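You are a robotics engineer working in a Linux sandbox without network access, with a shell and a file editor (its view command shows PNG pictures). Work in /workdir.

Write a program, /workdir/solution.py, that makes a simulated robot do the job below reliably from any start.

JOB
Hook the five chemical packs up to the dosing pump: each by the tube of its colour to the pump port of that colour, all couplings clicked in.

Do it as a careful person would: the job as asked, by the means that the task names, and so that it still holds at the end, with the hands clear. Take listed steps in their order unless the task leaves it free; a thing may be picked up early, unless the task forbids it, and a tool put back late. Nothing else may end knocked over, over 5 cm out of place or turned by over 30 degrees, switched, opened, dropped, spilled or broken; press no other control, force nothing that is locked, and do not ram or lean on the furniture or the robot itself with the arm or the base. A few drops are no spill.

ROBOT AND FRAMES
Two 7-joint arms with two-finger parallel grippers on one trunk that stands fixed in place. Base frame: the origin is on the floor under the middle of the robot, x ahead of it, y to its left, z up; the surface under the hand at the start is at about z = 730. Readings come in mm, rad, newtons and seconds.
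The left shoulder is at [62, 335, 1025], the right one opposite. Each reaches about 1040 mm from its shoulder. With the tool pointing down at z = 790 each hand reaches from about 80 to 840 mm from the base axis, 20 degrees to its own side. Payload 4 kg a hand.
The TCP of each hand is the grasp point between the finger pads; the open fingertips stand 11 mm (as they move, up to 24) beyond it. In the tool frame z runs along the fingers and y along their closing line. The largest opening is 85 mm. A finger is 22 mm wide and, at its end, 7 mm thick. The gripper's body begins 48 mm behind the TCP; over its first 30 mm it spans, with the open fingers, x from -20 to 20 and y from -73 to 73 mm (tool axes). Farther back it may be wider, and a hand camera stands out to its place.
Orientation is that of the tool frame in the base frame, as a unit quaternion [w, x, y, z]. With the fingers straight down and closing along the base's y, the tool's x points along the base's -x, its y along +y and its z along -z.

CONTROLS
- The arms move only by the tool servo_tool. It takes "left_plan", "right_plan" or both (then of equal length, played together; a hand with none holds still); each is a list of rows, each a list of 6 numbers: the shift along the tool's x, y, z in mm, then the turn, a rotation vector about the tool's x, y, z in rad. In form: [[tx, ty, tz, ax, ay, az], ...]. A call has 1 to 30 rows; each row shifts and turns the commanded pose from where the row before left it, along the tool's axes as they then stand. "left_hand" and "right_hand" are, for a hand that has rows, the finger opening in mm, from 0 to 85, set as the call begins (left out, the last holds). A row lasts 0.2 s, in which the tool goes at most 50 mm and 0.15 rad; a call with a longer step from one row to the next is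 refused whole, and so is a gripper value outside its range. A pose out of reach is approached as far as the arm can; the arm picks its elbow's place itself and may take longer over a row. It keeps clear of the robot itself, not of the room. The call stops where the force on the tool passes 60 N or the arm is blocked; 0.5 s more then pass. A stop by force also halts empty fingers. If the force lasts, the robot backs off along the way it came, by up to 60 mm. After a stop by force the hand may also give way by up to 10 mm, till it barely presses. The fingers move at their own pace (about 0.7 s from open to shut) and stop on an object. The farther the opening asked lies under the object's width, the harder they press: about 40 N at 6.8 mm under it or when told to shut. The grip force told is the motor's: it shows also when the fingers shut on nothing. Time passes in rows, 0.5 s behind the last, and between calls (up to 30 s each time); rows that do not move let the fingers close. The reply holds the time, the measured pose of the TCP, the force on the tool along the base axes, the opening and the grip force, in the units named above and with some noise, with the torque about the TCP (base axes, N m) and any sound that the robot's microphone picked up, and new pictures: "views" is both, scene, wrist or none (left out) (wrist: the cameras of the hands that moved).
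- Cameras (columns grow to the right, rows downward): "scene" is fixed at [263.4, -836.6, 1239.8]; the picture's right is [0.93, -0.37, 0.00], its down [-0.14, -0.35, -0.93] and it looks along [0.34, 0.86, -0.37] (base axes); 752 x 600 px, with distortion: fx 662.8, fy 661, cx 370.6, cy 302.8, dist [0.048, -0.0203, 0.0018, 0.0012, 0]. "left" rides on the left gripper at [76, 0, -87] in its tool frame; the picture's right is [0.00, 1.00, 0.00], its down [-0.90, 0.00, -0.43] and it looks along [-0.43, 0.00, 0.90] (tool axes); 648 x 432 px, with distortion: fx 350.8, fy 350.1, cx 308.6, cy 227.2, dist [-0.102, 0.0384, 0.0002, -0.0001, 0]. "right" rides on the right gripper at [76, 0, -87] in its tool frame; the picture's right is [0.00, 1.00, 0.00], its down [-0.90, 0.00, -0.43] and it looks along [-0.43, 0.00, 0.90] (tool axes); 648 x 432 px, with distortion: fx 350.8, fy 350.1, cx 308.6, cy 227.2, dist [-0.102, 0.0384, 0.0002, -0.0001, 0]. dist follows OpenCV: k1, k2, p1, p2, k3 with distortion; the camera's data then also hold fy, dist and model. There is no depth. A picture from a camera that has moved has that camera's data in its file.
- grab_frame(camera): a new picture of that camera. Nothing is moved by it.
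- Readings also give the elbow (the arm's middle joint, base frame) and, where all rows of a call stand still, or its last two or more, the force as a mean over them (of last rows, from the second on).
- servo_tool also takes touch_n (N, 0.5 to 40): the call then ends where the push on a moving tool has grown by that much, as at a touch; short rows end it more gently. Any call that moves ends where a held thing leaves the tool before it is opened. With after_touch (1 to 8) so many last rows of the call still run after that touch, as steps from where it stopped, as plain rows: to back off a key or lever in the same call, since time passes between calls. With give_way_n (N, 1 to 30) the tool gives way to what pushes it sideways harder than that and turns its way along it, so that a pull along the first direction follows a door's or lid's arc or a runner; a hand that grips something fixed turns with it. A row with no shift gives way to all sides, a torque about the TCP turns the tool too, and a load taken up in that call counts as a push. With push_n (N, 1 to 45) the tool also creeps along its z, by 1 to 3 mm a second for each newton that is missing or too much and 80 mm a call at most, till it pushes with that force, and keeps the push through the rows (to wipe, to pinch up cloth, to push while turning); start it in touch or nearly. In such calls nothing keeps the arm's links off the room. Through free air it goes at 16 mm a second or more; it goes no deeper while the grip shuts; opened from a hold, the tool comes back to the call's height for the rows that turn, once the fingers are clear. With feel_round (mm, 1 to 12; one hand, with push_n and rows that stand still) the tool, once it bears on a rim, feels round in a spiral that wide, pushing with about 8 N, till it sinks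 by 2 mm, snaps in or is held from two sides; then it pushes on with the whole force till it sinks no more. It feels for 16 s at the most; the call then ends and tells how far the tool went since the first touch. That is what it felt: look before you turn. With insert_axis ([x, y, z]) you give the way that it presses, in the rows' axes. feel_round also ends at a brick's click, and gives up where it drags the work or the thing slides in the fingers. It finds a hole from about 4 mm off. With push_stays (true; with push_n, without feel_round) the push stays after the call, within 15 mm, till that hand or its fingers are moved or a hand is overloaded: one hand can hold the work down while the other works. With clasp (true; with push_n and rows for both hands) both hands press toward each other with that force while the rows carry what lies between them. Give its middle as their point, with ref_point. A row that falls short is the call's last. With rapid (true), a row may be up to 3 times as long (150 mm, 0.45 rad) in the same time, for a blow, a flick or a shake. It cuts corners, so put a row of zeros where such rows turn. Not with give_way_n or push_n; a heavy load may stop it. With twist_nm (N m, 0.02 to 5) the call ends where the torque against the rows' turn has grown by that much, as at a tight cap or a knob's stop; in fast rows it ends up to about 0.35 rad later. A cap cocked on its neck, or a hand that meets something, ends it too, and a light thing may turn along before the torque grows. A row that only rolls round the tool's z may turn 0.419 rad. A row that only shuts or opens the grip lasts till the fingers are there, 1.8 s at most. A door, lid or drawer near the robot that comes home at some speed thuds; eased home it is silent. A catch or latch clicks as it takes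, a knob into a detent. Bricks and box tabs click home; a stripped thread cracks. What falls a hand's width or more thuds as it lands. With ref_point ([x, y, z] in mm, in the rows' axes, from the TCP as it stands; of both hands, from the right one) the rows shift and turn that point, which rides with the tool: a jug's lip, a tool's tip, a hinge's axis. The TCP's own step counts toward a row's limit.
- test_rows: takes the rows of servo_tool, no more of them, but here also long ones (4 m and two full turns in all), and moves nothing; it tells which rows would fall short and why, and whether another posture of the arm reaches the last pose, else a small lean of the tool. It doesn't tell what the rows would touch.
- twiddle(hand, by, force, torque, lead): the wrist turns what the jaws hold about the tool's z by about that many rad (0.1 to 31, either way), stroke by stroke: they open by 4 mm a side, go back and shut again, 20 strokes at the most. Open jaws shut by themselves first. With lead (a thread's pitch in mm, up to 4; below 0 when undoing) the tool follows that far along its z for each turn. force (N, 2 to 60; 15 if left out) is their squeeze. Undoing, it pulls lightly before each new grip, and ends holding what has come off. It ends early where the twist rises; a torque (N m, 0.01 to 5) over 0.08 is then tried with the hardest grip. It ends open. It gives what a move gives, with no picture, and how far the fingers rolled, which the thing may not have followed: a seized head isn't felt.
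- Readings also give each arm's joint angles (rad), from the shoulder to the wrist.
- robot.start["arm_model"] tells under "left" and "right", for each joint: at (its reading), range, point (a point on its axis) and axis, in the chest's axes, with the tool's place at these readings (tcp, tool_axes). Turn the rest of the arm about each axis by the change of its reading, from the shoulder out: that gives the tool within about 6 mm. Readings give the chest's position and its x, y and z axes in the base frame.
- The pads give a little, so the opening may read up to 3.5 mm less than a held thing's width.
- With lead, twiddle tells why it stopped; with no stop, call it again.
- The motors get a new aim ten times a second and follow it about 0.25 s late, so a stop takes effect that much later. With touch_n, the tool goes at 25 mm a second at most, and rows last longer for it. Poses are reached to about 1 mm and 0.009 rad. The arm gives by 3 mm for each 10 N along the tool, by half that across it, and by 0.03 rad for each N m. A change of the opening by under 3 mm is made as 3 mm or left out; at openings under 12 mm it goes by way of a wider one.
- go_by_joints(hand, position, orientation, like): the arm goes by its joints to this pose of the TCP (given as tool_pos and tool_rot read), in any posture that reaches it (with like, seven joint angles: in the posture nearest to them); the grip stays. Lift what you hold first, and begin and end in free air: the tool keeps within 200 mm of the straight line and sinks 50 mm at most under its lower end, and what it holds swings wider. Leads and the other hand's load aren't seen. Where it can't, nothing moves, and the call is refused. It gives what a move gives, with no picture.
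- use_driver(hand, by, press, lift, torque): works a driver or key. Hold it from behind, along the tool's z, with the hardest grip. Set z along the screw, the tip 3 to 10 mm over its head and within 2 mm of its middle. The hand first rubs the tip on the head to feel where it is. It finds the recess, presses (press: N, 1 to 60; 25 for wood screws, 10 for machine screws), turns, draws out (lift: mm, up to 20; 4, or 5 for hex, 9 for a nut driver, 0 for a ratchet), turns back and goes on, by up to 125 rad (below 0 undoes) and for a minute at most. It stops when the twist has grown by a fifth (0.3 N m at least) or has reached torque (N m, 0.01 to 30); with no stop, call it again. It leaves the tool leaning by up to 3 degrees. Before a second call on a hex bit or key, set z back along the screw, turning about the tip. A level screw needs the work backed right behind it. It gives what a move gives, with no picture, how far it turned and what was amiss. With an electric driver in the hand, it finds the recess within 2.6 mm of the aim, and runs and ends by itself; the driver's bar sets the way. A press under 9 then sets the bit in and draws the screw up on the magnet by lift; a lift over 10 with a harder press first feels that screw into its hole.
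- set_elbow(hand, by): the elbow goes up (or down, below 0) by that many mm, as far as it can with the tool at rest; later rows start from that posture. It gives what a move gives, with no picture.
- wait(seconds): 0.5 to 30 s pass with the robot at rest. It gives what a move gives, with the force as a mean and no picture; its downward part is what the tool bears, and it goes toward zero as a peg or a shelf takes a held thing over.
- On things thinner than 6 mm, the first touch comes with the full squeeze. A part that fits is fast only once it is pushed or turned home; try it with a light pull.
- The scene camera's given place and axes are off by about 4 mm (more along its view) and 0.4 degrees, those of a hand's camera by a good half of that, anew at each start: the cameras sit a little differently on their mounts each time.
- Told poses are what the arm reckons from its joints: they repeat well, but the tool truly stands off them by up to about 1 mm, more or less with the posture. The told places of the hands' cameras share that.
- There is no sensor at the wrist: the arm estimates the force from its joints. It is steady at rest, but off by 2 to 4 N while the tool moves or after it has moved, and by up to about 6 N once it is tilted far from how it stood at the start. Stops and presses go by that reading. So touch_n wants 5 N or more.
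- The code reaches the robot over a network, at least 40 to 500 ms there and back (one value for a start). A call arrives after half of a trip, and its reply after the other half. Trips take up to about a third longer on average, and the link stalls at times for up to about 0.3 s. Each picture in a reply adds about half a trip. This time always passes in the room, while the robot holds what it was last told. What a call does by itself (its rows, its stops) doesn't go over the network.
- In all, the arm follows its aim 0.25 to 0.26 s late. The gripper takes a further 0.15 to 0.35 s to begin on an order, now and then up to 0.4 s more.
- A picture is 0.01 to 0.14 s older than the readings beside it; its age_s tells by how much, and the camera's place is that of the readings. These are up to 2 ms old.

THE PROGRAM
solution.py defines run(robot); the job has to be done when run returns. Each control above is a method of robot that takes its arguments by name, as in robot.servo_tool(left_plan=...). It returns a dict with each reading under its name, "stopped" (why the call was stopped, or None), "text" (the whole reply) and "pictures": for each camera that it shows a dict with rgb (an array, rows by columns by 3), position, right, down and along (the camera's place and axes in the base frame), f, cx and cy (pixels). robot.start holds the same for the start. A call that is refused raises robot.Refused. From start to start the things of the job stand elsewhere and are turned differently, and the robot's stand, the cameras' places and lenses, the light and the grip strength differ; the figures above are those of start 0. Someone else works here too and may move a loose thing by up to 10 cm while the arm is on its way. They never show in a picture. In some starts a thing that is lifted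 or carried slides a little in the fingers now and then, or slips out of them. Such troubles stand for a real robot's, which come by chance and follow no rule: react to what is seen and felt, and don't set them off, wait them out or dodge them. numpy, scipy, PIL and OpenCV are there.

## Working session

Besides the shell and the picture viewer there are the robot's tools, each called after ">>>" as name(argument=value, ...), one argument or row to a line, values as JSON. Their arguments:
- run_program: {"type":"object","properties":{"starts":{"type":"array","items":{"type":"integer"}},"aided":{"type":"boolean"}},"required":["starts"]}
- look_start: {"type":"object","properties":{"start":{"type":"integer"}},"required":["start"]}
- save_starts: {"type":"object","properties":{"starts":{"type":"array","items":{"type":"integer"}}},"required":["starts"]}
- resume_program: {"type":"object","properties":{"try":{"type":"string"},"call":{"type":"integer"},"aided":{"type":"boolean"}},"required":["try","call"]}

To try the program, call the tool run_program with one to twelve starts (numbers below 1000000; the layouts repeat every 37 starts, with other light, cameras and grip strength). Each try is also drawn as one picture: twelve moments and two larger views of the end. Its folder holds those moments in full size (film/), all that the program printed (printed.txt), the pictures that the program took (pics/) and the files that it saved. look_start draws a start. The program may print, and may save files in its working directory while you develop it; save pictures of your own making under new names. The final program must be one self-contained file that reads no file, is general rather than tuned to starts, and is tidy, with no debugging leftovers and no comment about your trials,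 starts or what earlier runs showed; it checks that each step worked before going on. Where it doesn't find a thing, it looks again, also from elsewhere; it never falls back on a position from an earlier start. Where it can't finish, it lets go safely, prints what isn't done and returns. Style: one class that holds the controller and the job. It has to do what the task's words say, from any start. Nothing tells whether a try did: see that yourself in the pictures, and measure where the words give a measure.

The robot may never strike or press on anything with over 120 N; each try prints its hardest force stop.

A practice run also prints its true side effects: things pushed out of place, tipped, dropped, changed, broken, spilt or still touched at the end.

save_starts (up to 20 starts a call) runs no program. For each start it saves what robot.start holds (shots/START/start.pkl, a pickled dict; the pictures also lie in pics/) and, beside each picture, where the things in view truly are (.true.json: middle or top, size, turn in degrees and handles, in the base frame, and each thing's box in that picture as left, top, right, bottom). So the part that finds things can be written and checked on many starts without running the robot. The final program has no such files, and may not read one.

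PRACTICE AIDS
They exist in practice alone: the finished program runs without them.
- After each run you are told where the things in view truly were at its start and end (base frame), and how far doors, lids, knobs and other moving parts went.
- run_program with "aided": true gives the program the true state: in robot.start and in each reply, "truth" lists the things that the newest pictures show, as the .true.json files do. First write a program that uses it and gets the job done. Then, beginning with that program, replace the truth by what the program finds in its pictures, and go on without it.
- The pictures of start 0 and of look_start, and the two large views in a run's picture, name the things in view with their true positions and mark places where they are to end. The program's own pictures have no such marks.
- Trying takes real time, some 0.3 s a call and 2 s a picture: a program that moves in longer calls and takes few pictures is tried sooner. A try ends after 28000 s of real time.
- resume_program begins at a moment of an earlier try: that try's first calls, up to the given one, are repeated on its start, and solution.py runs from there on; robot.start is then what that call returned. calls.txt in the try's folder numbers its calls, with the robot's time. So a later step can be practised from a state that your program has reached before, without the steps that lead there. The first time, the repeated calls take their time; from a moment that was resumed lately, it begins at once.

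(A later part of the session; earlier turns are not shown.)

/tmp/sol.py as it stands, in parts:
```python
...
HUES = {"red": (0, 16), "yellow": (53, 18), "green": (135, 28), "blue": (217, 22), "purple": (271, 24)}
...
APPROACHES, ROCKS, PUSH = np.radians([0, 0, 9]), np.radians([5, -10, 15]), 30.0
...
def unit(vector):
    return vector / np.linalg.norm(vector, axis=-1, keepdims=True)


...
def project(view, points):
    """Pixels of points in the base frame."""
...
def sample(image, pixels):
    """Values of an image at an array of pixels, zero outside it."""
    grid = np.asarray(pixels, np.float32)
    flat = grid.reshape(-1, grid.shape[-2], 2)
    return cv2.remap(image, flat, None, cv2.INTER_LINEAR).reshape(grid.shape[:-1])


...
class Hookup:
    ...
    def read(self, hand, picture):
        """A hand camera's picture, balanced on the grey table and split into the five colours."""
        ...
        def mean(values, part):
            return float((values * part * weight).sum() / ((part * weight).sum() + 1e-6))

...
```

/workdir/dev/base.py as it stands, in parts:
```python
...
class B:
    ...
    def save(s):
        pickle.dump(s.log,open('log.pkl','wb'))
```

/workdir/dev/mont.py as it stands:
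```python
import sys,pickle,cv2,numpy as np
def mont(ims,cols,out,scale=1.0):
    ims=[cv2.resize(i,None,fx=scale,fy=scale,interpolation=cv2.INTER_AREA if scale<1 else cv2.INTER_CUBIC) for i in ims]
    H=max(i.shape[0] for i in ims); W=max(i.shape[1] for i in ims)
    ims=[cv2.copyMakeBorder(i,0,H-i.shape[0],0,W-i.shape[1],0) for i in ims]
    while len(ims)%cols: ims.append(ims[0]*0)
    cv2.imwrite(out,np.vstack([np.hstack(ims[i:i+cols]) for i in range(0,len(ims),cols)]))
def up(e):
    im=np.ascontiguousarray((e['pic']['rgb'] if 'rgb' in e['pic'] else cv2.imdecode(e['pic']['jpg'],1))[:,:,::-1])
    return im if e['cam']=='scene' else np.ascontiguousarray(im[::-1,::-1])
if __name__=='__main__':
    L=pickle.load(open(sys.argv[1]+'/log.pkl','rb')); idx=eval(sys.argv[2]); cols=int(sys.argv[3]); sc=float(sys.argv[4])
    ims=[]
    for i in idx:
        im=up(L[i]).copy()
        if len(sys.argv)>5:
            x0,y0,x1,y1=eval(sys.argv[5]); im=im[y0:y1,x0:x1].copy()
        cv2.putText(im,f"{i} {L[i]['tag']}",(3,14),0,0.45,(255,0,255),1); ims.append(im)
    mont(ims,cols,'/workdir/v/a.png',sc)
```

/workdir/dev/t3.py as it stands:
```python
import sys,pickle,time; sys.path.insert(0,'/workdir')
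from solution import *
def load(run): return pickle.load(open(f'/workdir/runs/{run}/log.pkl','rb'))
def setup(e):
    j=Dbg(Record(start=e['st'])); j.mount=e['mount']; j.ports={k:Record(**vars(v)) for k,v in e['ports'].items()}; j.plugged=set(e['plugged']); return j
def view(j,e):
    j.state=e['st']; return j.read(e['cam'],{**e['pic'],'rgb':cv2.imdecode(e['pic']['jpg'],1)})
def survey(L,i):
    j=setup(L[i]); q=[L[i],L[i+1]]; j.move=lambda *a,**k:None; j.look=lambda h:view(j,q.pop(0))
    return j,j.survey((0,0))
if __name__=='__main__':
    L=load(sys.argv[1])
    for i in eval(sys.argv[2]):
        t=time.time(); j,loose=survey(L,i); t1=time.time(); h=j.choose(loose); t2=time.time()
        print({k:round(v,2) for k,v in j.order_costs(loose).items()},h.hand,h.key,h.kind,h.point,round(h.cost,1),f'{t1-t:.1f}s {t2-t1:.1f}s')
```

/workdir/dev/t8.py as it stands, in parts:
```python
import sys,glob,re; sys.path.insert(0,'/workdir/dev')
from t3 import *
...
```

```bash
cd /workdir; python3 dev/t8.py 024
```

```text
hung 1 59 ok 0.85 mean est,take,lineup,dx,dy,dz,dz0 [-0.1  0.3  1.6 -0.2  0.1  0.  -0.3] sd [4.4 4.7 2.3 1.2 0.7 0.6 0.5]
 lineup tilt hist ok  [-1, -1, 0, 0, 0, 0, 0, 0, 0, 0, 0, 0, 0, 0, 0, 0, 0, 0, 0, 0, 0, 0, 0, 0, 0, 1, 1, 1, 1, 1, 1, 1, 1, 1, 1, 1, 2, 2, 2, 2, 2, 2, 3, 4, 4, 4, 4, 5, 5, 6]
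hung 0 52 ok 0.94 mean est,take,lineup,dx,dy,dz,dz0 [-3.2 -2.6  0.9 -0.6  0.2 -0.1 -0.1] sd [6.2 6.2 1.6 1.5 0.6 0.7 0.7]
 lineup tilt hist ok  [-2, -2, -1, -1, -1, -1, 0, 0, 0, 0, 0, 0, 0, 0, 0, 0, 0, 0, 0, 0, 0, 0, 0, 0, 0, 0, 1, 1, 1, 1, 1, 1, 1, 1, 1, 1, 1, 1, 1, 2, 2, 2, 2, 2, 2, 2, 3, 4, 4]
[[ 17.   49.    1.    0.    0.    3.    2.4  -0.5   0.5  -0.5  14.8  14.8   3.5]
 [ 17.   65.    1.    6.4   8.    7.    0.4   0.4  -0.6   0.   14.8  14.8   3.5]
 [ 17.   76.    1.    9.4  12.    5.    1.5  -0.5  -0.3   0.4  14.8  14.8   3.5]
 [ 17.   95.    0.    9.8  13.    7.    0.7   0.    0.5   0.3  14.8  14.8   3.5]
 [ 17.  107.    0.   11.9  15.    3.    1.7   0.1  -0.1   0.9  15.2  14.8   3.5]
 [ 18.   44.    1.    0.    0.   10.   -1.2  -0.4   0.7  -0.6  14.9  14.9   3.5]
 [ 20.   16.    1.    0.    0.    5.    0.3   0.2   0.6  -0.5  14.8  14.8   7. ]
 [ 20.   42.    1.    9.3  11.    2.   -0.9   0.5   0.5   0.4  15.2  15.2   3.5]
 [ 20.   99.    1.    0.    4.    7.   -0.7   0.9   0.7  -0.3  14.8  14.8   3.5]
 [ 21.   83.    0.  -10.7  -6.    5.   -2.3   1.5  -1.2  -0.2  15.1  15.1   3.5]
 [ 22.   62.    1.    0.    0.    0.    0.5  -0.1  -0.7  -0.5  14.8  14.8   3.5]
 [ 22.   87.    1.    0.    0.    0.    0.2  -0.2  -0.8  -0.8  14.8  14.8   7. ]]
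```

```bash
cd /workdir; python3 dev/mont.py runs/024_start17 "[62,63,65,67,69,73,74,116,117]" 3 0.8; python3 - <<'E'
import pickle
L=pickle.load(open('/workdir/runs/024_start17/log.pkl','rb'))
for i in range(45,120):
    e=L[i]
    if e['tag']=='survey': continue
    print(i,e['tag'],[ (t['centre'],t['yaw'],t['tilt']) for t in e['truth'] if t['name']=='green coupling'], [t['centre'][0] for t in e['truth'] if 'delimer' in t['name']], e['st'][e['cam']+'_gripper_force']) if i<70 or i>112 else 0
E
```

```text
45 look_closer [([597.0, 381.0, 737.0], 88.0, 90), ([545.0, 253.0, 737.0], 59.0, 90)] [] 0.1
46 take [([597.0, 381.0, 737.0], 88.0, 90), ([545.0, 253.0, 737.0], 59.0, 90)] [] 0.1
47 crowded [([597.0, 382.0, 737.0], 88.0, 90), ([545.0, 253.0, 737.0], 59.0, 90)] [] 39.3
48 line_up [([617.0, 277.0, 845.0], 88.0, 93), ([527.0, -61.0, 739.0], 21.0, 83)] [] 39.2
49 line_up [([633.0, 210.0, 775.0], 96.0, 93), ([536.0, -55.0, 739.0], 37.0, 82)] [738.0] 38.6
50 line_up [([616.0, 149.0, 848.0], 96.0, 108), ([543.0, -51.0, 739.0], 47.0, 83)] [742.0] 38.7
51 line_up [([631.0, 219.0, 778.0], 86.0, 108), ([538.0, -56.0, 739.0], 37.0, 82)] [742.0] 38.5
52 line_up [([619.0, 280.0, 851.0], 86.0, 128), ([528.0, -57.0, 739.0], 24.0, 83)] [] 38.8
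53 line_up [([626.0, 215.0, 781.0], 93.0, 128), ([534.0, -53.0, 739.0], 34.0, 82)] [743.0] 38.6
56 look_closer [([591.0, 312.0, 739.0], 124.0, 101), ([532.0, -54.0, 739.0], 30.0, 82)] [] 0.1
57 take [([591.0, 312.0, 739.0], 124.0, 101), ([532.0, -54.0, 739.0], 30.0, 82)] [] 0.0
58 crowded [([591.0, 312.0, 739.0], 123.0, 101), ([532.0, -54.0, 739.0], 30.0, 82)] [] 38.5
61 look_closer [([598.0, 230.0, 739.0], 83.0, 98), ([562.0, 102.0, 737.0], 68.0, 90)] [743.0] 0.1
62 take [([598.0, 230.0, 739.0], 83.0, 98), ([562.0, 102.0, 737.0], 68.0, 90)] [743.0] 0.1
63 crowded [([598.0, 231.0, 739.0], 83.0, 98), ([562.0, 102.0, 737.0], 68.0, 90)] [743.0] 38.8
64 line_up [([616.0, 274.0, 844.0], 93.0, 96), ([524.0, -128.0, 740.0], 14.0, 82)] [] 39.0
65 line_up [([636.0, 215.0, 775.0], 95.0, 97), ([529.0, -128.0, 739.0], 25.0, 81)] [743.0] 38.7
66 line_up [([617.0, 152.0, 847.0], 94.0, 125), ([528.0, -129.0, 739.0], 21.0, 81)] [740.0] 39.0
67 line_up [([624.0, 216.0, 777.0], 87.0, 126), ([528.0, -129.0, 740.0], 22.0, 81)] [740.0] 39.3
68 line_up [([618.0, 277.0, 849.0], 86.0, 130), ([528.0, -129.0, 739.0], 21.0, 81)] [] 39.6
69 line_up [([626.0, 215.0, 780.0], 92.0, 130), ([529.0, -128.0, 739.0], 25.0, 81)] [743.0] 38.8
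115 look_closer [([579.0, 251.0, 742.0], 140.0, 109), ([675.0, -99.0, 775.0], 89.0, 90)] [743.0] 0.1
116 take [([579.0, 251.0, 742.0], 140.0, 109), ([675.0, -99.0, 775.0], 89.0, 90)] [743.0] 0.1
117 crowded [([576.0, 252.0, 741.0], 137.0, 104), ([675.0, -99.0, 775.0], 89.0, 90)] [743.0] 38.3
118 line_up [([612.0, 269.0, 844.0], 95.0, 88), ([675.0, -99.0, 775.0], 89.0, 90)] [] 39.3
119 line_up [([635.0, 215.0, 775.0], 92.0, 89), ([675.0, -99.0, 775.0], 89.0, 90)] [743.0] 39.0
```

View /workdir/v/a.png

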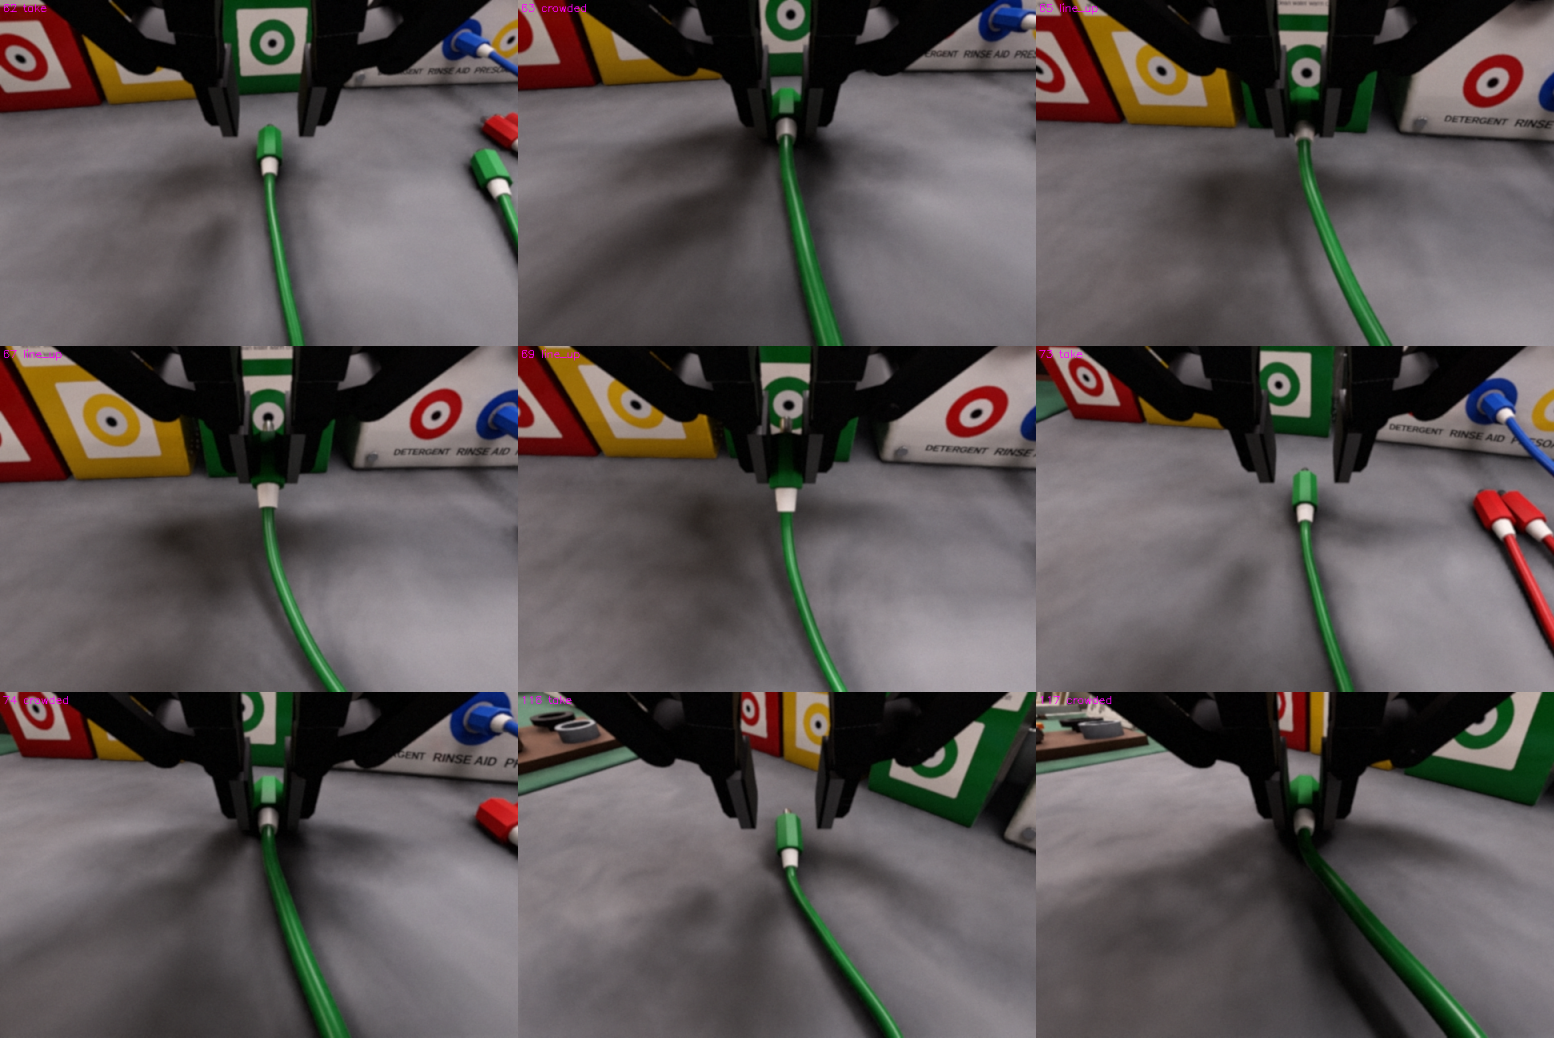

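```bash
cd /workdir; cat > dev/t9.py <<'E'
import sys,glob,re,pickle,math,numpy as np
sys.path.insert(0,'/workdir')
from scipy.spatial.transform import Rotation
from types import SimpleNamespace as Record
NAME={'red':'detergent','yellow':'presoak','green':'delimer','blue':'rinse','purple':'sanitizer'}
rows=[]
for b in sys.argv[1:]:
  for run in sorted(glob.glob('runs/'+b+'_start*')):
    L=pickle.load(open(run+'/log.pkl','rb')); tr=open(run+'/trace.txt').read().split('\n')
    P={int(m[1]):(int(m[2]),m[3]=='True',m[4]) for l in tr if (m:=re.search(r'p(\d+)\]\s+PUSH \((\d)\) (\w+) end (\[.*?\])',l))}
    n=0; by={}
    for i,e in enumerate(L):
        for t in e['truth'] or []:
            if 'pack' in t['name'] or 'pump' in t['name']: by[t['name']]=t
        h=e['hold']
        if not h: continue
        if e['tag']=='crowded': n=0
        elif i+1 in P:
            n+=1; st=e['st']; w,x,y,z=st[e['cam']+'_tool_rot']; R=Rotation.from_quat([x,y,z,w]).as_matrix(); p=np.array(st[e['cam']+'_tool_pos'])
            c=p+R@h['centre']; key=h['key']
            T=[t for t in e['truth'] if t['name']==key[0]+' coupling' and np.linalg.norm(t['centre']-c)<20]
            B=[t for k,t in by.items() if ('pump' in k if key[1]=='pump' else NAME[key[0]] in k)]
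            if T and B and n==1:
                t=T[0]; end=[int(v) for v in P[i+1][2][1:-1].split()]
                rows.append([int(run[5:8]),int(run[14:]),i,key[1]=='pump',P[i+1][0],P[i+1][1],math.degrees(e['ports'][key].yaw),B[0]['yaw']+90,t['yaw']-90,t['tilt']-90,*(t['centre']-c),*end,st[e['cam']+'_gripper_force']])
A=np.array(rows,float); np.save('/tmp/A.npy',A); np.set_printoptions(precision=1,suppress=True,linewidth=200,threshold=9999)
print('batch start i pump pushes ok estyaw boxyaw cyaw ctilt dx dy dz endx endy endz grip')
print(A[A[:,4]>1])
for k in (0,1):
    B=A[A[:,3]==k]; print('pump' if k else 'pack',len(B),'first-push ok',(B[:,4]==1).mean().round(2),'ok',B[:,5].mean().round(2),'est-true yaw',(B[:,6]-B[:,7]).mean().round(1),(B[:,6]-B[:,7]).std().round(1),'box yaw sd',B[:,7].std().round(1),'cyaw-est',(B[:,8]-B[:,6]).std().round(1))
for name,v in (('|cyaw|',abs(A[:,8])),('|cyaw-box|',abs(A[:,8]-A[:,7])),('tilt',A[:,9])):
    print(name,' '.join(f'{int(u)}:{int((A[v==u,4]==1).sum())}/{(v==u).sum()}' for u in np.unique(v)))
E
python3 dev/t9.py 019 024
```

```text
batch start i pump pushes ok estyaw boxyaw cyaw ctilt dx dy dz endx endy endz grip
[[  24.    16.    58.     0.     4.     1.    -5.3   -3.    -5.     0.    -0.9    0.6   -0.    15.    -5.     0.    40.5]
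 [  24.    17.    16.     0.     2.     1.     1.4    0.     2.     5.    -0.4   -1.3   -0.4   -1.     0.    -3.    38.9]
 [  24.    17.    49.     0.     4.     0.     6.4    2.     6.     3.     2.4   -0.5    0.5    3.     2.    -4.    38.6]
 [  24.    17.    65.     0.     4.     0.     4.7    0.     5.     7.     0.4    0.4   -0.6   -1.     0.    -5.    38.7]
 [  24.    17.    76.     0.     4.     0.    -4.5    0.    -4.     5.     1.5   -0.5   -0.3    0.     0.    -6.    38.6]
 [  24.    17.    95.     0.     4.     0.    -4.2    0.    -3.     7.     0.7    0.     0.5    0.     0.    -4.    39. ]
 [  24.    17.   107.     0.     4.     0.    -4.3    0.    -3.     3.     1.7    0.1   -0.1   -1.     0.    -3.    38.9]
 [  24.    18.    44.     0.     4.     0.     3.2    4.     3.    10.    -1.2   -0.4    0.7   13.     7.    -4.    34.3]
 [  24.    20.    16.     0.     4.     0.     1.9    0.     2.     5.     0.3    0.2    0.6    2.    -1.    -6.    40.9]
 [  24.    20.    42.     0.     4.     0.    -1.7    0.     0.     2.    -0.9    0.5    0.5    1.    -1.    -5.    40.8]
 [  24.    20.    99.     0.     4.     0.    -1.6    0.  -182.     7.    -0.7    0.9    0.7   -3.    -1.    -3.    40.8]
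 [  24.    21.    83.     1.     4.     0.     0.9    0.     1.     5.    -2.3    1.5   -1.2   -3.     3.    -2.    33.1]
 [  24.    22.    62.     0.     4.     0.    -5.1   -4.    -5.     0.     0.5   -0.1   -0.7   10.    -6.    -3.    36.6]
 [  24.    22.    87.     0.     4.     0.     0.9    0.     0.     0.     0.2   -0.2   -0.8    3.     1.    -6.    36.1]
 [  24.    23.    65.     1.     2.     1.    -0.5    0.     0.    -1.    -0.     0.6   -2.7  -10.    -2.    -1.    35.5]]
pack 61 first-push ok 0.79 ok 0.82 est-true yaw 0.5 1.8 box yaw sd 1.7 cyaw-est 64.0
pump 50 first-push ok 0.96 ok 0.98 est-true yaw -0.0 1.9 box yaw sd 1.0 cyaw-est 53.9
|cyaw| 0:17/20 1:38/39 2:13/15 3:10/13 4:4/5 5:1/4 6:1/2 173:1/1 174:1/1 178:3/3 180:2/2 181:2/2 182:1/2 190:1/1 245:1/1
|cyaw-box| 0:25/28 1:41/44 2:14/17 3:3/5 4:1/3 5:0/1 173:1/1 178:4/4 179:1/1 180:2/2 181:2/2 182:0/1 190:1/1 245:1/1
tilt -2:2/2 -1:5/6 0:42/45 1:24/24 2:13/14 3:2/4 4:6/6 5:1/5 6:1/1 7:0/3 10:0/1
```

```bash
cd /workdir; cat > dev/mkhand.py <<'E'
# collect in-hand pictures with truth
import sys,glob,re,pickle,math,numpy as np,cv2
sys.path.insert(0,'/workdir')
from scipy.spatial.transform import Rotation
out=[]
for b in sys.argv[1:]:
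  for run in sorted(glob.glob('runs/'+b+'_start*')):
    L=pickle.load(open(run+'/log.pkl','rb'))
    for i,e in enumerate(L):
        h=e['hold']
        if not h or h['kind']!='tilted' or e['tag'] not in('crowded','line_up'): continue
        st=e['st']; w,x,y,z=st[e['cam']+'_tool_rot']; R=Rotation.from_quat([x,y,z,w]).as_matrix(); p=np.array(st[e['cam']+'_tool_pos'])
        c=p+R@h['centre']; key=h['key']
        T=[t for t in e['truth'] if t['name']==key[0]+' coupling' and np.linalg.norm(t['centre']-c)<20]
        if not T: continue
        t=min(T,key=lambda t:np.linalg.norm(t['centre']-c)); tilt=math.asin(-R[2,0])
        out.append(dict(e={k:v for k,v in e.items() if k!='truth'},run=run[5:],i=i,lean=math.degrees(tilt)-(t['tilt']-90),est=math.degrees(h['lean']),mid=(np.array(t['centre'])-p)@R,z=p[2],t=t))
pickle.dump(out,open('/tmp/hand.pkl','wb')); print(len(out))
E
python3 dev/mkhand.py 019 024; python3 - <<'E'
import sys; sys.path.insert(0,'/workdir/dev')
from t3 import *; from mont import *
D=pickle.load(open('/tmp/hand.pkl','rb'))
import random; random.seed(1)
S=[d for d in D if d['e']['tag']=='line_up']
S=sorted(random.sample(S,30),key=lambda d:d['lean']); ims=[]
for d in S:
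    j=setup(d['e']); v=view(j,d['e']); u,w=project(v,v.tcp+v.tool@d['e']['hold']['centre']).astype(int)
    im=cv2.imdecode(d['e']['pic']['jpg'],1)[:,:,::-1][w-45:w+50,u-30:u+30][::-1,::-1]
    im=cv2.resize(((im/255.)**0.7*255).astype(np.uint8),None,fx=2.6,fy=2.6,interpolation=cv2.INTER_CUBIC); cv2.putText(im,f"{d['lean']:.0f} z{d['z']:.0f}",(3,14),0,0.5,(255,0,255),2); ims.append(im)
mont(ims,10,'/workdir/v/a.png')
E
```

```text
727
```

View /workdir/v/a.png

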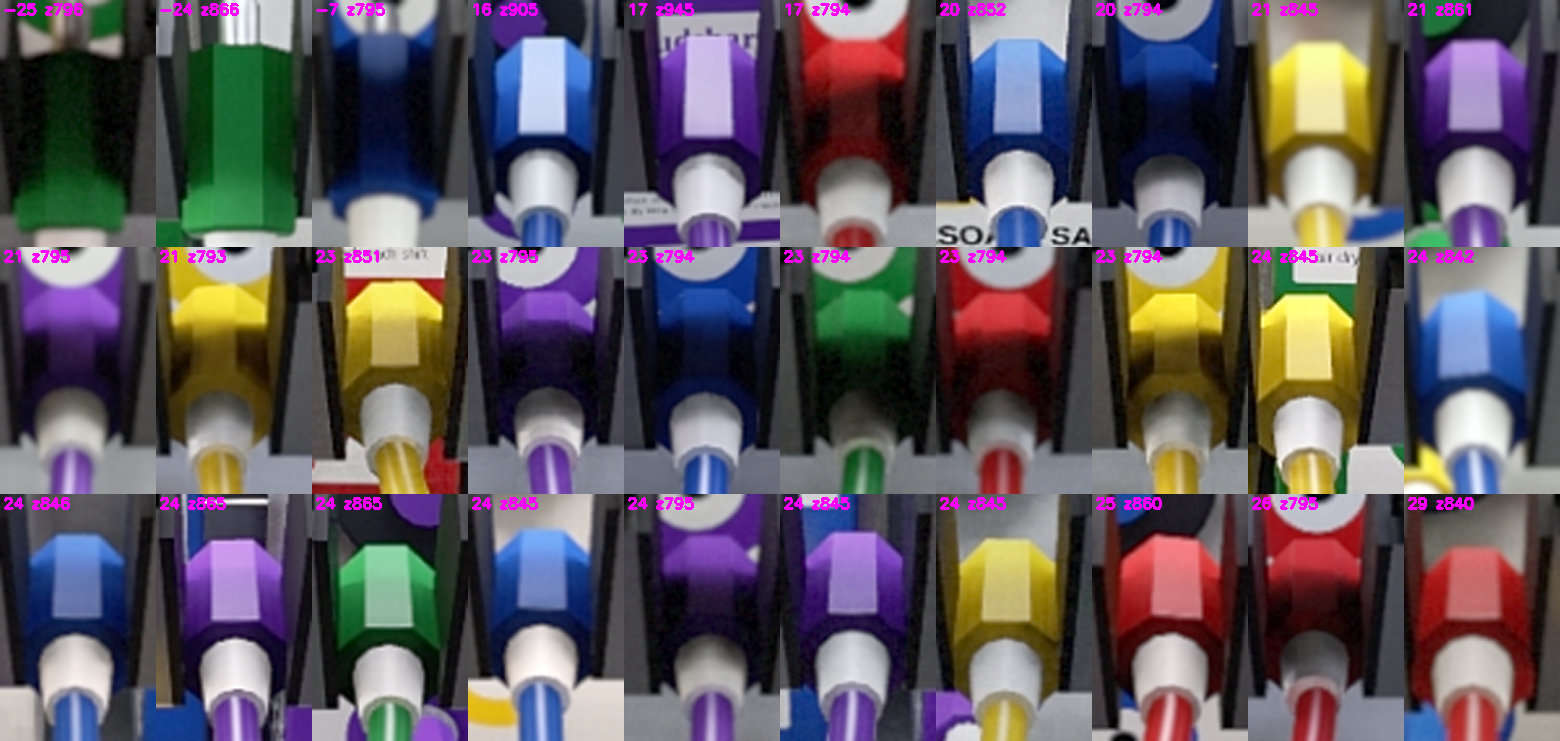

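```bash
cd /workdir; cat > dev/t10.py <<'E'
import sys; sys.path.insert(0,'/workdir/dev')
from t3 import *
from multiprocessing import Pool
D=pickle.load(open('/tmp/hand.pkl','rb'))
EDGES=np.array([(12.0,7.5),(-12.0,5.7),(-22.5,3.0)])
def meas(d,EDGES=EDGES):
    j=setup(d['e']); v=view(j,d['e']); h=d['e']['hold']; colour=h['key'][0]
    leans=np.radians(np.arange(-10,45,0.25))[:,None,None]; shifts=np.arange(-5,5.1,0.2)[None,:,None]
    # coupling axis in the tool frame
    al=np.stack([-np.cos(leans),0*leans,np.sin(leans)],-1); up=np.stack([-np.sin(leans),0*leans,-np.cos(leans)],-1)
    sight=unit(h['centre']-(v.pos-v.tcp)@v.tool); across=np.cross(sight,(0,1,0))
    pts=h['centre']+shifts[...,None]*across+EDGES[:,:1]*al+EDGES[:,1:]*up
    val=np.log(v.value+0.1)
    def step(layer):
        a,b=(np.mean([sample(layer,project(v,v.tcp+(pts+s*across+(0,y,0))@v.tool.T)) for y in(-1.5,0,1.5)],0) for s in(-0.45,0.45))
        return b-a
    ds,dv=step(v.saturation),step(val); dt=step(v.tints[colour])
    return d,leans,shifts,ds,dv,dt
def run1(d):
    d,leans,shifts,ds,dv,dt=meas(d)
    sg=SG
    front=np.sqrt(ds[...,0]**2+dv[...,0]**2+0.3*dt[...,0]**2)
    sc=np.sqrt(front)*0.7+sg*(ds[...,1]-ds[...,2])-0.004*shifts[...,0]**2
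    a,b=np.unravel_index(sc.argmax(),sc.shape)
    return d['e']['tag']=='line_up',d['z'],d['lean'],d['est'],math.degrees(leans[a,0,0]),shifts[0,b,0],sc.max(),front[a,b],ds[a,b,1],ds[a,b,2]
for SG in(1,-1):
    with Pool(4) as p: R=np.array(p.map(run1,D))
    for name,m in(('crowded',R[:,0]==0),('high',(R[:,0]==1)&(R[:,1]>815)),('low',(R[:,0]==1)&(R[:,1]<815))):
        e=(R[m,4]-R[m,2]); e0=R[m,3]-R[m,2]; md=np.median(e)
        print(SG,name,m.sum(),'median',md,'pcts',np.percentile(e-md,[2,10,25,75,90,98]),'prior',np.percentile(e0,[2,10,25,50,75,90,98]),'shift',np.percentile(R[m,5],[5,50,95]),'sc',np.percentile(R[m,6],[5,50]))
    np.save(f'/tmp/R{SG}.npy',R)
E
nproc; python3 dev/t10.py
```

```text
2
1 crowded 208 median -1.636580603508504 pcts [-12.1  -1.   -0.5   0.5   1.    1.7] prior [-1.4 -0.3  0.   0.   1.   1.7  3.3] shift [-1.  -0.2  0.5] sc [1.1 1.4]
1 high 278 median -1.820905906182606 pcts [-8.3 -1.3 -0.7  0.8  2.  50.8] prior [-1.9 -0.2  0.   0.9  4.7 11.4 42. ] shift [-2.  -0.2  1.2] sc [0.8 1.5]
1 low 241 median -4.624317769240651 pcts [-22.1 -18.1 -14.1   2.9  12.   59.1] prior [-1.3 -0.2  0.   1.   4.8 11.1 41.2] shift [-2.6  0.6  4.2] sc [1.  1.3]
-1 crowded 208 median 13.199353309176685 pcts [-45.2  -2.2  -0.7   0.4   1.2   2.5] prior [-1.4 -0.3  0.   0.   1.   1.7  3.3] shift [-0.1  2.   2.8] sc [0.9 1.1]
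-1 high 278 median 13.345060753147262 pcts [-12.6  -7.9  -1.1   1.5   3.7  27.8] prior [-1.9 -0.2  0.   0.9  4.7 11.4 42. ] shift [-1.   2.   3.6] sc [1.  1.3]
-1 low 241 median 11.211276479211534 pcts [-42.5  -7.4  -1.9   1.9   5.5  28.2] prior [-1.3 -0.2  0.   1.   4.8 11.1 41.2] shift [-1.2  2.8  5. ] sc [0.9 1.1]
```

```bash
cd /workdir; python3 - <<'E'
import sys; sys.path.insert(0,'/workdir/dev')
from t3 import *; from mont import *
D=pickle.load(open('/tmp/hand.pkl','rb')); R=np.load('/tmp/R1.npy')
m=(R[:,0]==1)&(R[:,1]>815); e=R[:,4]-R[:,2]+1.8
for lo,hi in((-40,-10),(-10,0),(0,10),(10,15),(15,20),(20,23),(23,26),(26,40)):
    k=m&(R[:,2]>=lo)&(R[:,2]<hi); print(lo,hi,k.sum(),np.percentile(e[k],[10,50,90]) if k.sum() else '', 'shift',np.percentile(R[k,5],[10,50,90]) if k.sum() else '','sc',np.percentile(R[k,6],[10,50,90]) if k.sum() else '')
ims=[]
for i in np.nonzero(m&(abs(e)>2.5)&(R[:,2]>-10))[0][:30]:
    d=D[i]; j=setup(d['e']); v=view(j,d['e']); u,w=project(v,v.tcp+v.tool@d['e']['hold']['centre']).astype(int)
    im=cv2.imdecode(d['e']['pic']['jpg'],1)[:,:,::-1][w-55:w+55,u-30:u+30][::-1,::-1]
    im=cv2.resize(((im/255.)**0.7*255).astype(np.uint8),None,fx=2.6,fy=2.6,interpolation=cv2.INTER_CUBIC); cv2.putText(im,f"{d['lean']:.0f} {R[i,4]+1.8:.0f} s{R[i,5]:.1f} {R[i,6]:.1f}",(3,14),0,0.5,(255,0,255),2); ims.append(im)
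print(len(ims)); mont(ims,10,'/workdir/v/a.png')
E
```

```text
-40 -10 21 [ 7.2 32.7 65.1] shift [-3.6 -0.8  1.6] sc [0.8 0.8 0.9]
-10 0 2 [ 2.8 15.3 27.7] shift [-0.7 -0.2  0.3] sc [0.8 1.1 1.4]
0 10 3 [-7.3 -1.8 -1.8] shift [-0.6 -0.4  0.9] sc [1.1 1.2 1.4]
10 15 5 [-4.3 -2.1 -0.6] shift [-0.2  0.   0.4] sc [1.5 1.5 1.6]
15 20 57 [-1.2  0.3  1.6] shift [-1.9 -0.2  0.4] sc [1.2 1.5 1.7]
20 23 50 [-1.3 -0.2  1.3] shift [-0.6 -0.2  0.8] sc [1.1 1.4 1.7]
23 26 129 [-1.4 -0.2  0.8] shift [-0.8  0.   0.8] sc [1.2 1.5 1.8]
26 40 11 [-1.6 -0.7 -0.1] shift [-1.6 -0.6  0.6] sc [1.3 1.4 1.6]
17
```

View /workdir/v/a.png

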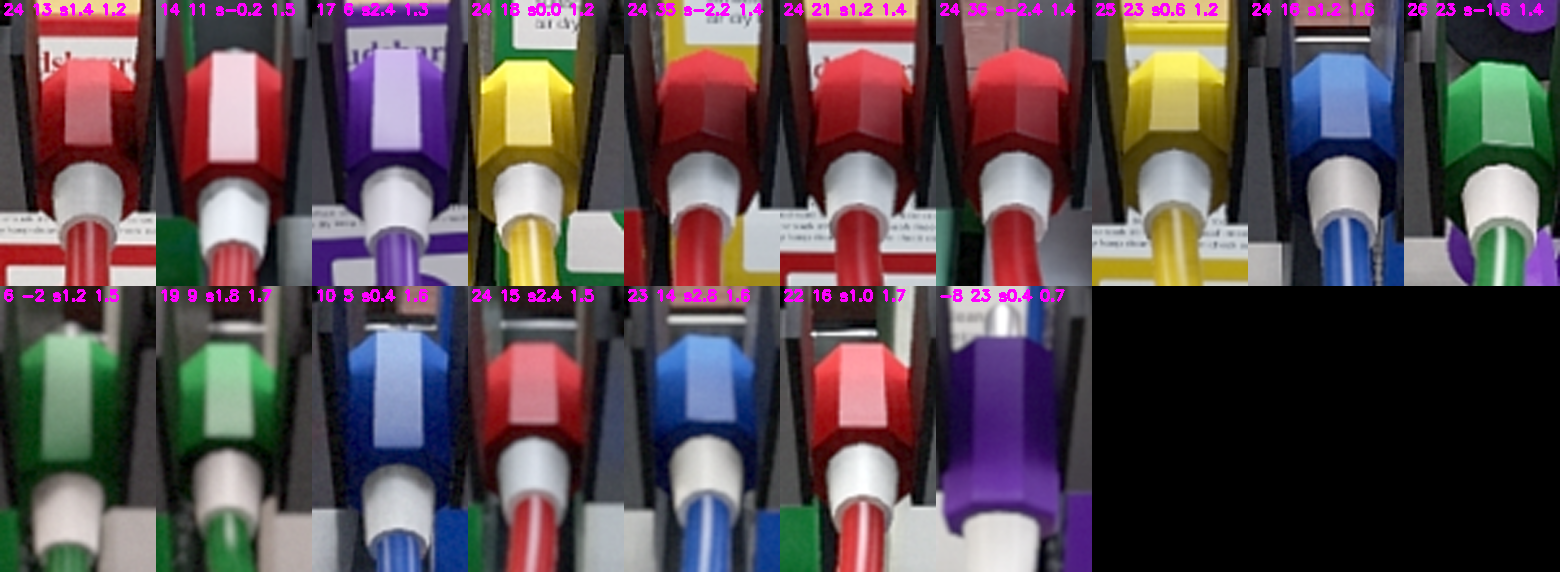

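```bash
cd /workdir; cat > dev/t10.py <<'E'
import sys; sys.path.insert(0,'/workdir/dev')
from t3 import *
import os
D=pickle.load(open('/tmp/hand.pkl','rb'))
U=np.arange(-25,25,0.1)
if not os.path.exists('/tmp/prof.pkl'):
    P=[]
    for d in D:
        j=setup(d['e']); v=view(j,d['e']); h=d['e']['hold']; colour=h['key'][0]
        eye=(v.pos-v.tcp)@v.tool; sight=unit(h['centre']-eye); across=np.cross(sight,(0,1,0))
        ys=np.arange(-6,6.1,0.5)
        px=project(v,v.tcp+(h['centre']+U[:,None]*across+ys[:,None,None]*np.array([0,1,0]))@v.tool.T)
        P.append(dict(s=sample(v.saturation,px),v=sample(v.value,px),t=sample(v.tints[colour],px),sight=sight,across=across,depth=np.linalg.norm(h['centre']-eye)))
    pickle.dump(P,open('/tmp/prof.pkl','wb'))
P=pickle.load(open('/tmp/prof.pkl','rb')); ys=np.arange(-6,6.1,0.5)
leans=np.radians(np.arange(-40,45,0.25))[:,None]; shifts=np.arange(-6,6.1,0.1)
def fit(p,w=4,gv=0.5,gi=0.5,ga=0.7,gs=0.006,A=(12,6.55),B=(-12,5.7),C=(-22.5,3.0),yy=(3.5,4.0,4.5)):
    side=np.isin(abs(ys),yy); mid=abs(ys)<=1
    step=lambda x:np.roll(x,-w,-1)-np.roll(x,w,-1)
    def off(E):
        q=E[0]*np.c_[-np.cos(leans),0*leans,np.sin(leans)]+E[1]*np.c_[-np.sin(leans),0*leans,-np.cos(leans)]
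        return ((q@p['across'])*p['depth']/(p['depth']+q@p['sight']))[:,None]+shifts
    a,b,c=off(A),off(B),off(C)
    own=p['t'][side].mean(0); ds=step(p['s'][mid].mean(0))
    front=np.sqrt(np.hypot(step(p['s'][side]).mean(0),gv*step(np.log(p['v'][side]+0.1)).mean(0))+0.5*np.abs(step(own)))
    gap=np.cumsum(1-own)*0.1
    I=lambda x,o:np.interp(o,U,x)
    sg=np.sign(a-b)
    sc=ga*I(front,a)+sg*(I(ds,b)-I(ds,c))-gi*np.abs(I(gap,a-sg*0.6)-I(gap,a-sg*5))-gs*shifts**2
    i,k=np.unravel_index(sc.argmax(),sc.shape)
    return math.degrees(leans[i,0]),shifts[k],sc.max()
T=np.array([(d['e']['tag']=='line_up',d['z'],d['lean'],d['est']) for d in D])
def ev(name,**k):
    m=(T[:,0]==1)&(T[:,1]>815); R=np.array([fit(p,**k) for p,mm in zip(P,m) if mm]); t=T[m,2]; e=R[:,0]-t; n=t>8; md=np.median(e[n])
    print(name,k,'med %.1f'%md,np.percentile(e[n]-md,[1,5,25,75,95,99]),'>2.5:',(abs(e[n]-md)>2.5).sum(),'of',n.sum(),'big: est>8',(R[~n,0]>8).sum(),'of',(~n).sum(),'sc',np.percentile(R[n,2],[1,10,50]),np.percentile(R[~n,2],[50,90]))
    return R,m
if __name__=='__main__':
    ev('');ev('',gv=0.25);ev('',gv=1);ev('',gi=0.2);ev('',gi=1);ev('',gs=0.02);ev('',ga=1.2);ev('',w=3);ev('',w=6);ev('',yy=(2.5,3,3.5,4,4.5))
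E
rm -f /tmp/prof.pkl; python3 dev/t10.py
```

```text
 {} med -0.4 [-4.4 -3.1 -1.1  1.4  3.5  7.8] >2.5: 57 of 253 big: est>8 0 of 25 sc [0.3 0.8 1.2] [0.8 1.2]
 {'gv': 0.25} med -0.5 [-4.6 -3.4 -1.2  1.4  3.6  7.9] >2.5: 62 of 253 big: est>8 0 of 25 sc [0.3 0.8 1.2] [0.8 1.2]
 {'gv': 1} med -0.4 [-4.1 -3.2 -1.1  1.4  3.7  8. ] >2.5: 63 of 253 big: est>8 0 of 25 sc [0.4 0.9 1.2] [0.8 1.2]
 {'gi': 0.2} med -0.5 [-4.8 -3.5 -1.2  1.4  3.7  8.1] >2.5: 70 of 253 big: est>8 0 of 25 sc [0.8 1.  1.2] [0.9 1.2]
 {'gi': 1} med -0.3 [-4.2 -3.1 -1.1  1.4  3.4  7.8] >2.5: 55 of 253 big: est>8 0 of 25 sc [-0.6  0.5  1.1] [0.8 1.1]
 {'gs': 0.02} med -0.5 [-4.3 -3.  -1.1  1.3  3.5  7.5] >2.5: 58 of 253 big: est>8 0 of 25 sc [0.3 0.8 1.2] [0.7 1.1]
 {'ga': 1.2} med -0.8 [-4.8 -3.4 -1.2  1.5  3.6  6. ] >2.5: 60 of 253 big: est>8 3 of 25 sc [0.6 1.1 1.5] [1.2 1.6]
 {'w': 3} med -0.4 [-4.6 -3.1 -1.1  1.3  3.5  7.5] >2.5: 57 of 253 big: est>8 3 of 25 sc [0.1 0.6 1. ] [0.6 1. ]
 {'w': 6} med -0.2 [-4.3 -3.2 -1.3  1.1  3.1  7. ] >2.5: 52 of 253 big: est>8 0 of 25 sc [0.6 1.1 1.5] [1.  1.5]
 {'yy': (2.5, 3, 3.5, 4, 4.5)} med -1.4 [-4.  -3.2 -1.7  1.4  4.6  9.1] >2.5: 70 of 253 big: est>8 1 of 25 sc [0.2 0.6 1.1] [0.8 1.2]
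```

```bash
cd /workdir; python3 - <<'E'
import sys,re; s=open('dev/t10.py').read()
s=s.replace("A=(12,6.55)","A=(12,7.5),m0=1.5,ym=1.5,gt=0.5,cap=1.0,go=0.0").replace("mid=abs(ys)<=1","mid=abs(ys)<=ym")
s=s.replace("front=np.sqrt(np.hypot(step(p['s'][side]).mean(0),gv*step(np.log(p['v'][side]+0.1)).mean(0))+0.5*np.abs(step(own)))",
 "front=np.sqrt(np.hypot(step(p['s'][mid]).mean(0),gv*step(np.log(p['v'][mid]+0.1)).mean(0))+gt*np.abs(step(p['t'][mid].mean(0))))")
s=s.replace("I(gap,a-sg*0.6)-I(gap,a-sg*5))","I(gap,a-sg*m0)-I(gap,a-sg*5))-go*I(own,a+sg*0.3)")
s=s[:s.index("    ev('');")]+"    for k in eval(sys.argv[1]): ev('',**k)\n"
open('dev/t10.py','w').write(s)
E
python3 dev/t10.py "[{},dict(gv=1),dict(gv=0.25),dict(gi=1),dict(gi=0.25),dict(gs=0.02),dict(m0=1.0),dict(m0=2),dict(gt=0),dict(gt=1),dict(go=0.2),dict(w=6),dict(w=3),dict(ym=2),dict(ym=1),dict(ga=1.2),dict(ga=0.4)]"
```

```text
 {} med -1.9 [-2.4 -2.  -0.9  1.   2.2  7.8] >2.5: 13 of 253 big: est>8 0 of 25 sc [0.3 0.9 1.2] [0.9 1.3]
 {'gv': 1} med -1.8 [-2.2 -1.8 -0.6  0.7  1.7  8.2] >2.5: 6 of 253 big: est>8 1 of 25 sc [0.3 1.  1.3] [0.9 1.3]
 {'gv': 0.25} med -2.0 [-3.1 -2.3 -1.   1.1  2.7  8.4] >2.5: 25 of 253 big: est>8 0 of 25 sc [0.3 0.8 1.2] [0.9 1.3]
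 {'gi': 1} med -1.6 [-2.3 -2.  -0.8  1.   2.6  8.6] >2.5: 14 of 253 big: est>8 0 of 25 sc [-0.4  0.6  1.2] [0.8 1.2]
 {'gi': 0.25} med -2.0 [-2.4 -1.9 -0.8  0.9  1.9  7.5] >2.5: 9 of 253 big: est>8 0 of 25 sc [0.7 1.  1.3] [0.9 1.3]
 {'gs': 0.02} med -1.9 [-2.4 -2.  -0.9  0.9  2.   4.9] >2.5: 9 of 253 big: est>8 1 of 25 sc [0.3 0.9 1.2] [0.8 1.2]
 {'m0': 1.0} med -1.7 [-2.2 -2.  -0.8  0.8  2.5  7.6] >2.5: 15 of 253 big: est>8 0 of 25 sc [0.2 0.8 1.2] [0.9 1.3]
 {'m0': 2} med -2.0 [-2.3 -1.9 -0.8  0.9  1.9  7.2] >2.5: 9 of 253 big: est>8 0 of 25 sc [0.4 1.  1.3] [0.9 1.3]
 {'gt': 0} med -1.5 [-2.3 -1.7 -0.7  0.7  3.1  8.9] >2.5: 17 of 253 big: est>8 0 of 25 sc [0.2 0.8 1.1] [0.9 1.1]
 {'gt': 1} med -2.1 [-2.8 -2.  -0.9  1.1  2.1  4.6] >2.5: 11 of 253 big: est>8 1 of 25 sc [0.4 1.  1.4] [1.  1.4]
 {'go': 0.2} med -2.0 [-2.3 -2.  -0.9  0.9  2.   3.2] >2.5: 6 of 253 big: est>8 1 of 25 sc [0.2 0.8 1.2] [0.8 1.2]
 {'w': 6} med -1.5 [-2.3 -1.9 -0.8  0.9  1.8  4.6] >2.5: 8 of 253 big: est>8 0 of 25 sc [0.5 1.1 1.5] [1.1 1.6]
 {'w': 3} med -2.0 [-2.6 -2.  -0.8  0.9  2.2  7.9] >2.5: 13 of 253 big: est>8 1 of 25 sc [0.1 0.7 1. ] [0.8 1.1]
 {'ym': 2} med -1.9 [-2.6 -2.  -0.9  0.8  2.   5.1] >2.5: 11 of 253 big: est>8 0 of 25 sc [0.2 0.8 1.2] [0.9 1.3]
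 {'ym': 1} med -1.8 [-2.5 -2.1 -1.   0.9  2.3  8.7] >2.5: 13 of 253 big: est>8 0 of 25 sc [0.4 0.9 1.3] [0.9 1.3]
 {'ga': 1.2} med -2.1 [-2.4 -1.8 -0.8  0.9  2.   2.7] >2.5: 8 of 253 big: est>8 1 of 25 sc [0.5 1.3 1.7] [1.4 1.7]
 {'ga': 0.4} med -1.5 [-2.5 -2.1 -0.8  1.   7.  10. ] >2.5: 28 of 253 big: est>8 0 of 25 sc [0.2 0.7 1. ] [0.7 1. ]
```

```bash
cd /workdir; python3 dev/t10.py "[dict(gv=1,gi=0.25,gs=0.015,w=6,ga=1.0,gt=0),dict(gv=1,gi=0.25,gs=0.015,w=6,ga=1.0),dict(gv=1,gi=0.4,gs=0.015,w=5,ga=1.0,m0=2),dict(gv=1,gi=0.4,gs=0.015,w=5,ga=1.0,m0=2,gt=0),dict(gv=1.5,gi=0.4,gs=0.015,w=5,ga=1.0,m0=2,gt=0.5),dict(gv=1,gi=0.4,gs=0.015,w=5,ga=1.0,m0=2,gt=0,go=0.2),dict(gv=1,gi=0.0,gs=0.02,w=5,ga=1.0,m0=2,gt=0,go=0.2),dict(gv=1,gi=0.4,gs=0.015,w=5,ga=1.0,m0=2,gt=0.5,A=(12,7.8),C=(-22.5,2.7))]"; python3 - <<'E'
import sys; sys.path.insert(0,'/workdir/dev')
from t10 import *
R,m=ev('',gv=1,gi=0.4,gs=0.015,w=5,ga=1.0,m0=2)
Dm=[d for d,k in zip(D,m) if k]; t=T[m,2]; e=R[:,0]-t
for lo,hi in((-40,-10),(-10,0),(0,10),(10,15),(15,20),(20,23),(23,26),(26,40)):
    k=(t>=lo)&(t<hi); print(lo,hi,k.sum(),np.percentile(e[k],[10,50,90]),np.percentile(R[k,1],[10,50,90]))
for c in HUES:
    k=np.array([d['e']['hold']['key'][0]==c for d in Dm])&(t>8); print(c,np.percentile(e[k],[10,50,90]))
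for r in sorted({d['run'] for d in Dm}):
    k=np.array([d['run']==r for d in Dm])&(t>8); print(r[-2:],np.median(e[k]).round(1),end='; ')
# true offset of the centre across the sight line vs. fitted shift
Pm=[p for p,k in zip(P,m) if k]
tr=np.array([(d['mid']-d['e']['hold']['centre'])@p['across'] for d,p in zip(Dm,Pm)]); k=t>8
print('\nshift corr',np.corrcoef(tr[k],R[k,1])[0,1],tr[k].std(),(tr-R[:,1])[k].std(),(tr-R[:,1])[k].mean())
dd=np.array([d['mid']-d['e']['hold']['centre'] for d in Dm]); piv=t-T[m,3]
print(np.polyfit(piv[k],dd[k],1)*100, np.polyfit(piv[k],R[k,1],1)*100, dd[k].std(0), Pm[0]['across']*10)
# lean change between the high and the low view
ch=[(b['lean']-a['lean']) for a,b in zip(D,D[1:]) if a['run']==b['run'] and b['i']==a['i']+1 and a['e']['tag']=='line_up' and a['z']>815>b['z']]
print(np.percentile(ch,[1,10,50,90,99]))
E
```

```text
 {'gv': 1, 'gi': 0.25, 'gs': 0.015, 'w': 6, 'ga': 1.0, 'gt': 0} med -1.5 [-3.5 -1.7 -0.7  0.6  1.4  7.3] >2.5: 8 of 253 big: est>8 0 of 25 sc [1.2 1.4 1.8] [1.4 1.7]
 {'gv': 1, 'gi': 0.25, 'gs': 0.015, 'w': 6, 'ga': 1.0} med -1.8 [-2.2 -1.7 -0.5  0.9  1.8  2.4] >2.5: 5 of 253 big: est>8 0 of 25 sc [1.3 1.7 2. ] [1.6 1.9]
 {'gv': 1, 'gi': 0.4, 'gs': 0.015, 'w': 5, 'ga': 1.0, 'm0': 2} med -1.9 [-2.6 -1.7 -0.7  0.7  1.7  4.5] >2.5: 7 of 253 big: est>8 1 of 25 sc [1.  1.5 1.9] [1.4 1.8]
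 {'gv': 1, 'gi': 0.4, 'gs': 0.015, 'w': 5, 'ga': 1.0, 'm0': 2, 'gt': 0} med -1.7 [-4.6 -1.7 -0.7  0.6  1.4  7.3] >2.5: 9 of 253 big: est>8 1 of 25 sc [0.9 1.3 1.7] [1.2 1.5]
 {'gv': 1.5, 'gi': 0.4, 'gs': 0.015, 'w': 5, 'ga': 1.0, 'm0': 2, 'gt': 0.5} med -1.8 [-4.6 -1.8 -0.7  0.7  1.7  4.4] >2.5: 10 of 253 big: est>8 1 of 25 sc [1.1 1.6 2. ] [1.5 1.9]
 {'gv': 1, 'gi': 0.4, 'gs': 0.015, 'w': 5, 'ga': 1.0, 'm0': 2, 'gt': 0, 'go': 0.2} med -1.8 [-4.7 -1.8 -0.7  0.6  1.4  4.1] >2.5: 9 of 253 big: est>8 1 of 25 sc [0.9 1.2 1.7] [1.1 1.5]
 {'gv': 1, 'gi': 0.0, 'gs': 0.02, 'w': 5, 'ga': 1.0, 'm0': 2, 'gt': 0, 'go': 0.2} med -2.0 [-8.4 -4.  -0.7  0.7  1.6  2.1] >2.5: 17 of 253 big: est>8 1 of 25 sc [1.2 1.4 1.7] [1.2 1.7]
 {'gv': 1, 'gi': 0.4, 'gs': 0.015, 'w': 5, 'ga': 1.0, 'm0': 2, 'gt': 0.5, 'A': (12, 7.8), 'C': (-22.5, 2.7)} med -1.2 [-2.6 -1.7 -0.7  0.8  1.8  4.2] >2.5: 7 of 253 big: est>8 1 of 25 sc [0.9 1.5 1.8] [1.4 1.8]
 {'gv': 1, 'gi': 0.4, 'gs': 0.015, 'w': 5, 'ga': 1.0, 'm0': 2} med -1.9 [-2.6 -1.7 -0.7  0.7  1.7  4.5] >2.5: 7 of 253 big: est>8 1 of 25 sc [1.  1.5 1.9] [1.4 1.8]
-40 -10 21 [-11.7  -6.3  30.4] [-2.4 -1.6  0.4]
-10 0 2 [-28.8 -17.3  -5.8] [-0.6 -0.1  0.4]
0 10 3 [-6.  -4.1 -3.1] [-0.5 -0.4  0.3]
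10 15 5 [-6.2 -3.2 -2.4] [-0.2 -0.1  0.4]
15 20 57 [-2.6 -1.2 -0.1] [-1.6 -0.2  0.4]
20 23 50 [-3.  -2.  -0.2] [-0.6 -0.2  0.7]
23 26 129 [-3.2 -1.8 -0.9] [-0.7 -0.1  0.8]
26 40 11 [-3.7 -2.9 -1.9] [-1.5 -0.5  0.7]
red [-3.4 -2.  -1.1]
yellow [-3.7 -2.4 -1.4]
green [-3.  -1.6 -0.3]
blue [-2.9 -1.7 -0.4]
purple [-2.7 -1.4 -0.5]
t1 -1.8; 10 -1.6; 11 -1.4; 12 -1.7; 13 -1.5; 14 -1.5; t8 -1.8; t9 -1.8; 12 -2.2; 15 -2.8; 16 -3.1; 17 -1.7; 18 -2.8; 19 -2.7; 20 -1.5; 21 -2.0; 22 -1.7; 23 -2.0; 
shift corr 0.47183831048716174 0.9083373924964975 0.8532752911445969 -0.1966506204937995
[[  2.2   2.6   3.1]
 [ 62.    4.9 -12.1]] [ -0.5 -17.8] [1.3 0.6 0.9] [-8.2  0.  -5.7]
[-3.3 -0.6 -0.   0.5  0.8]
```

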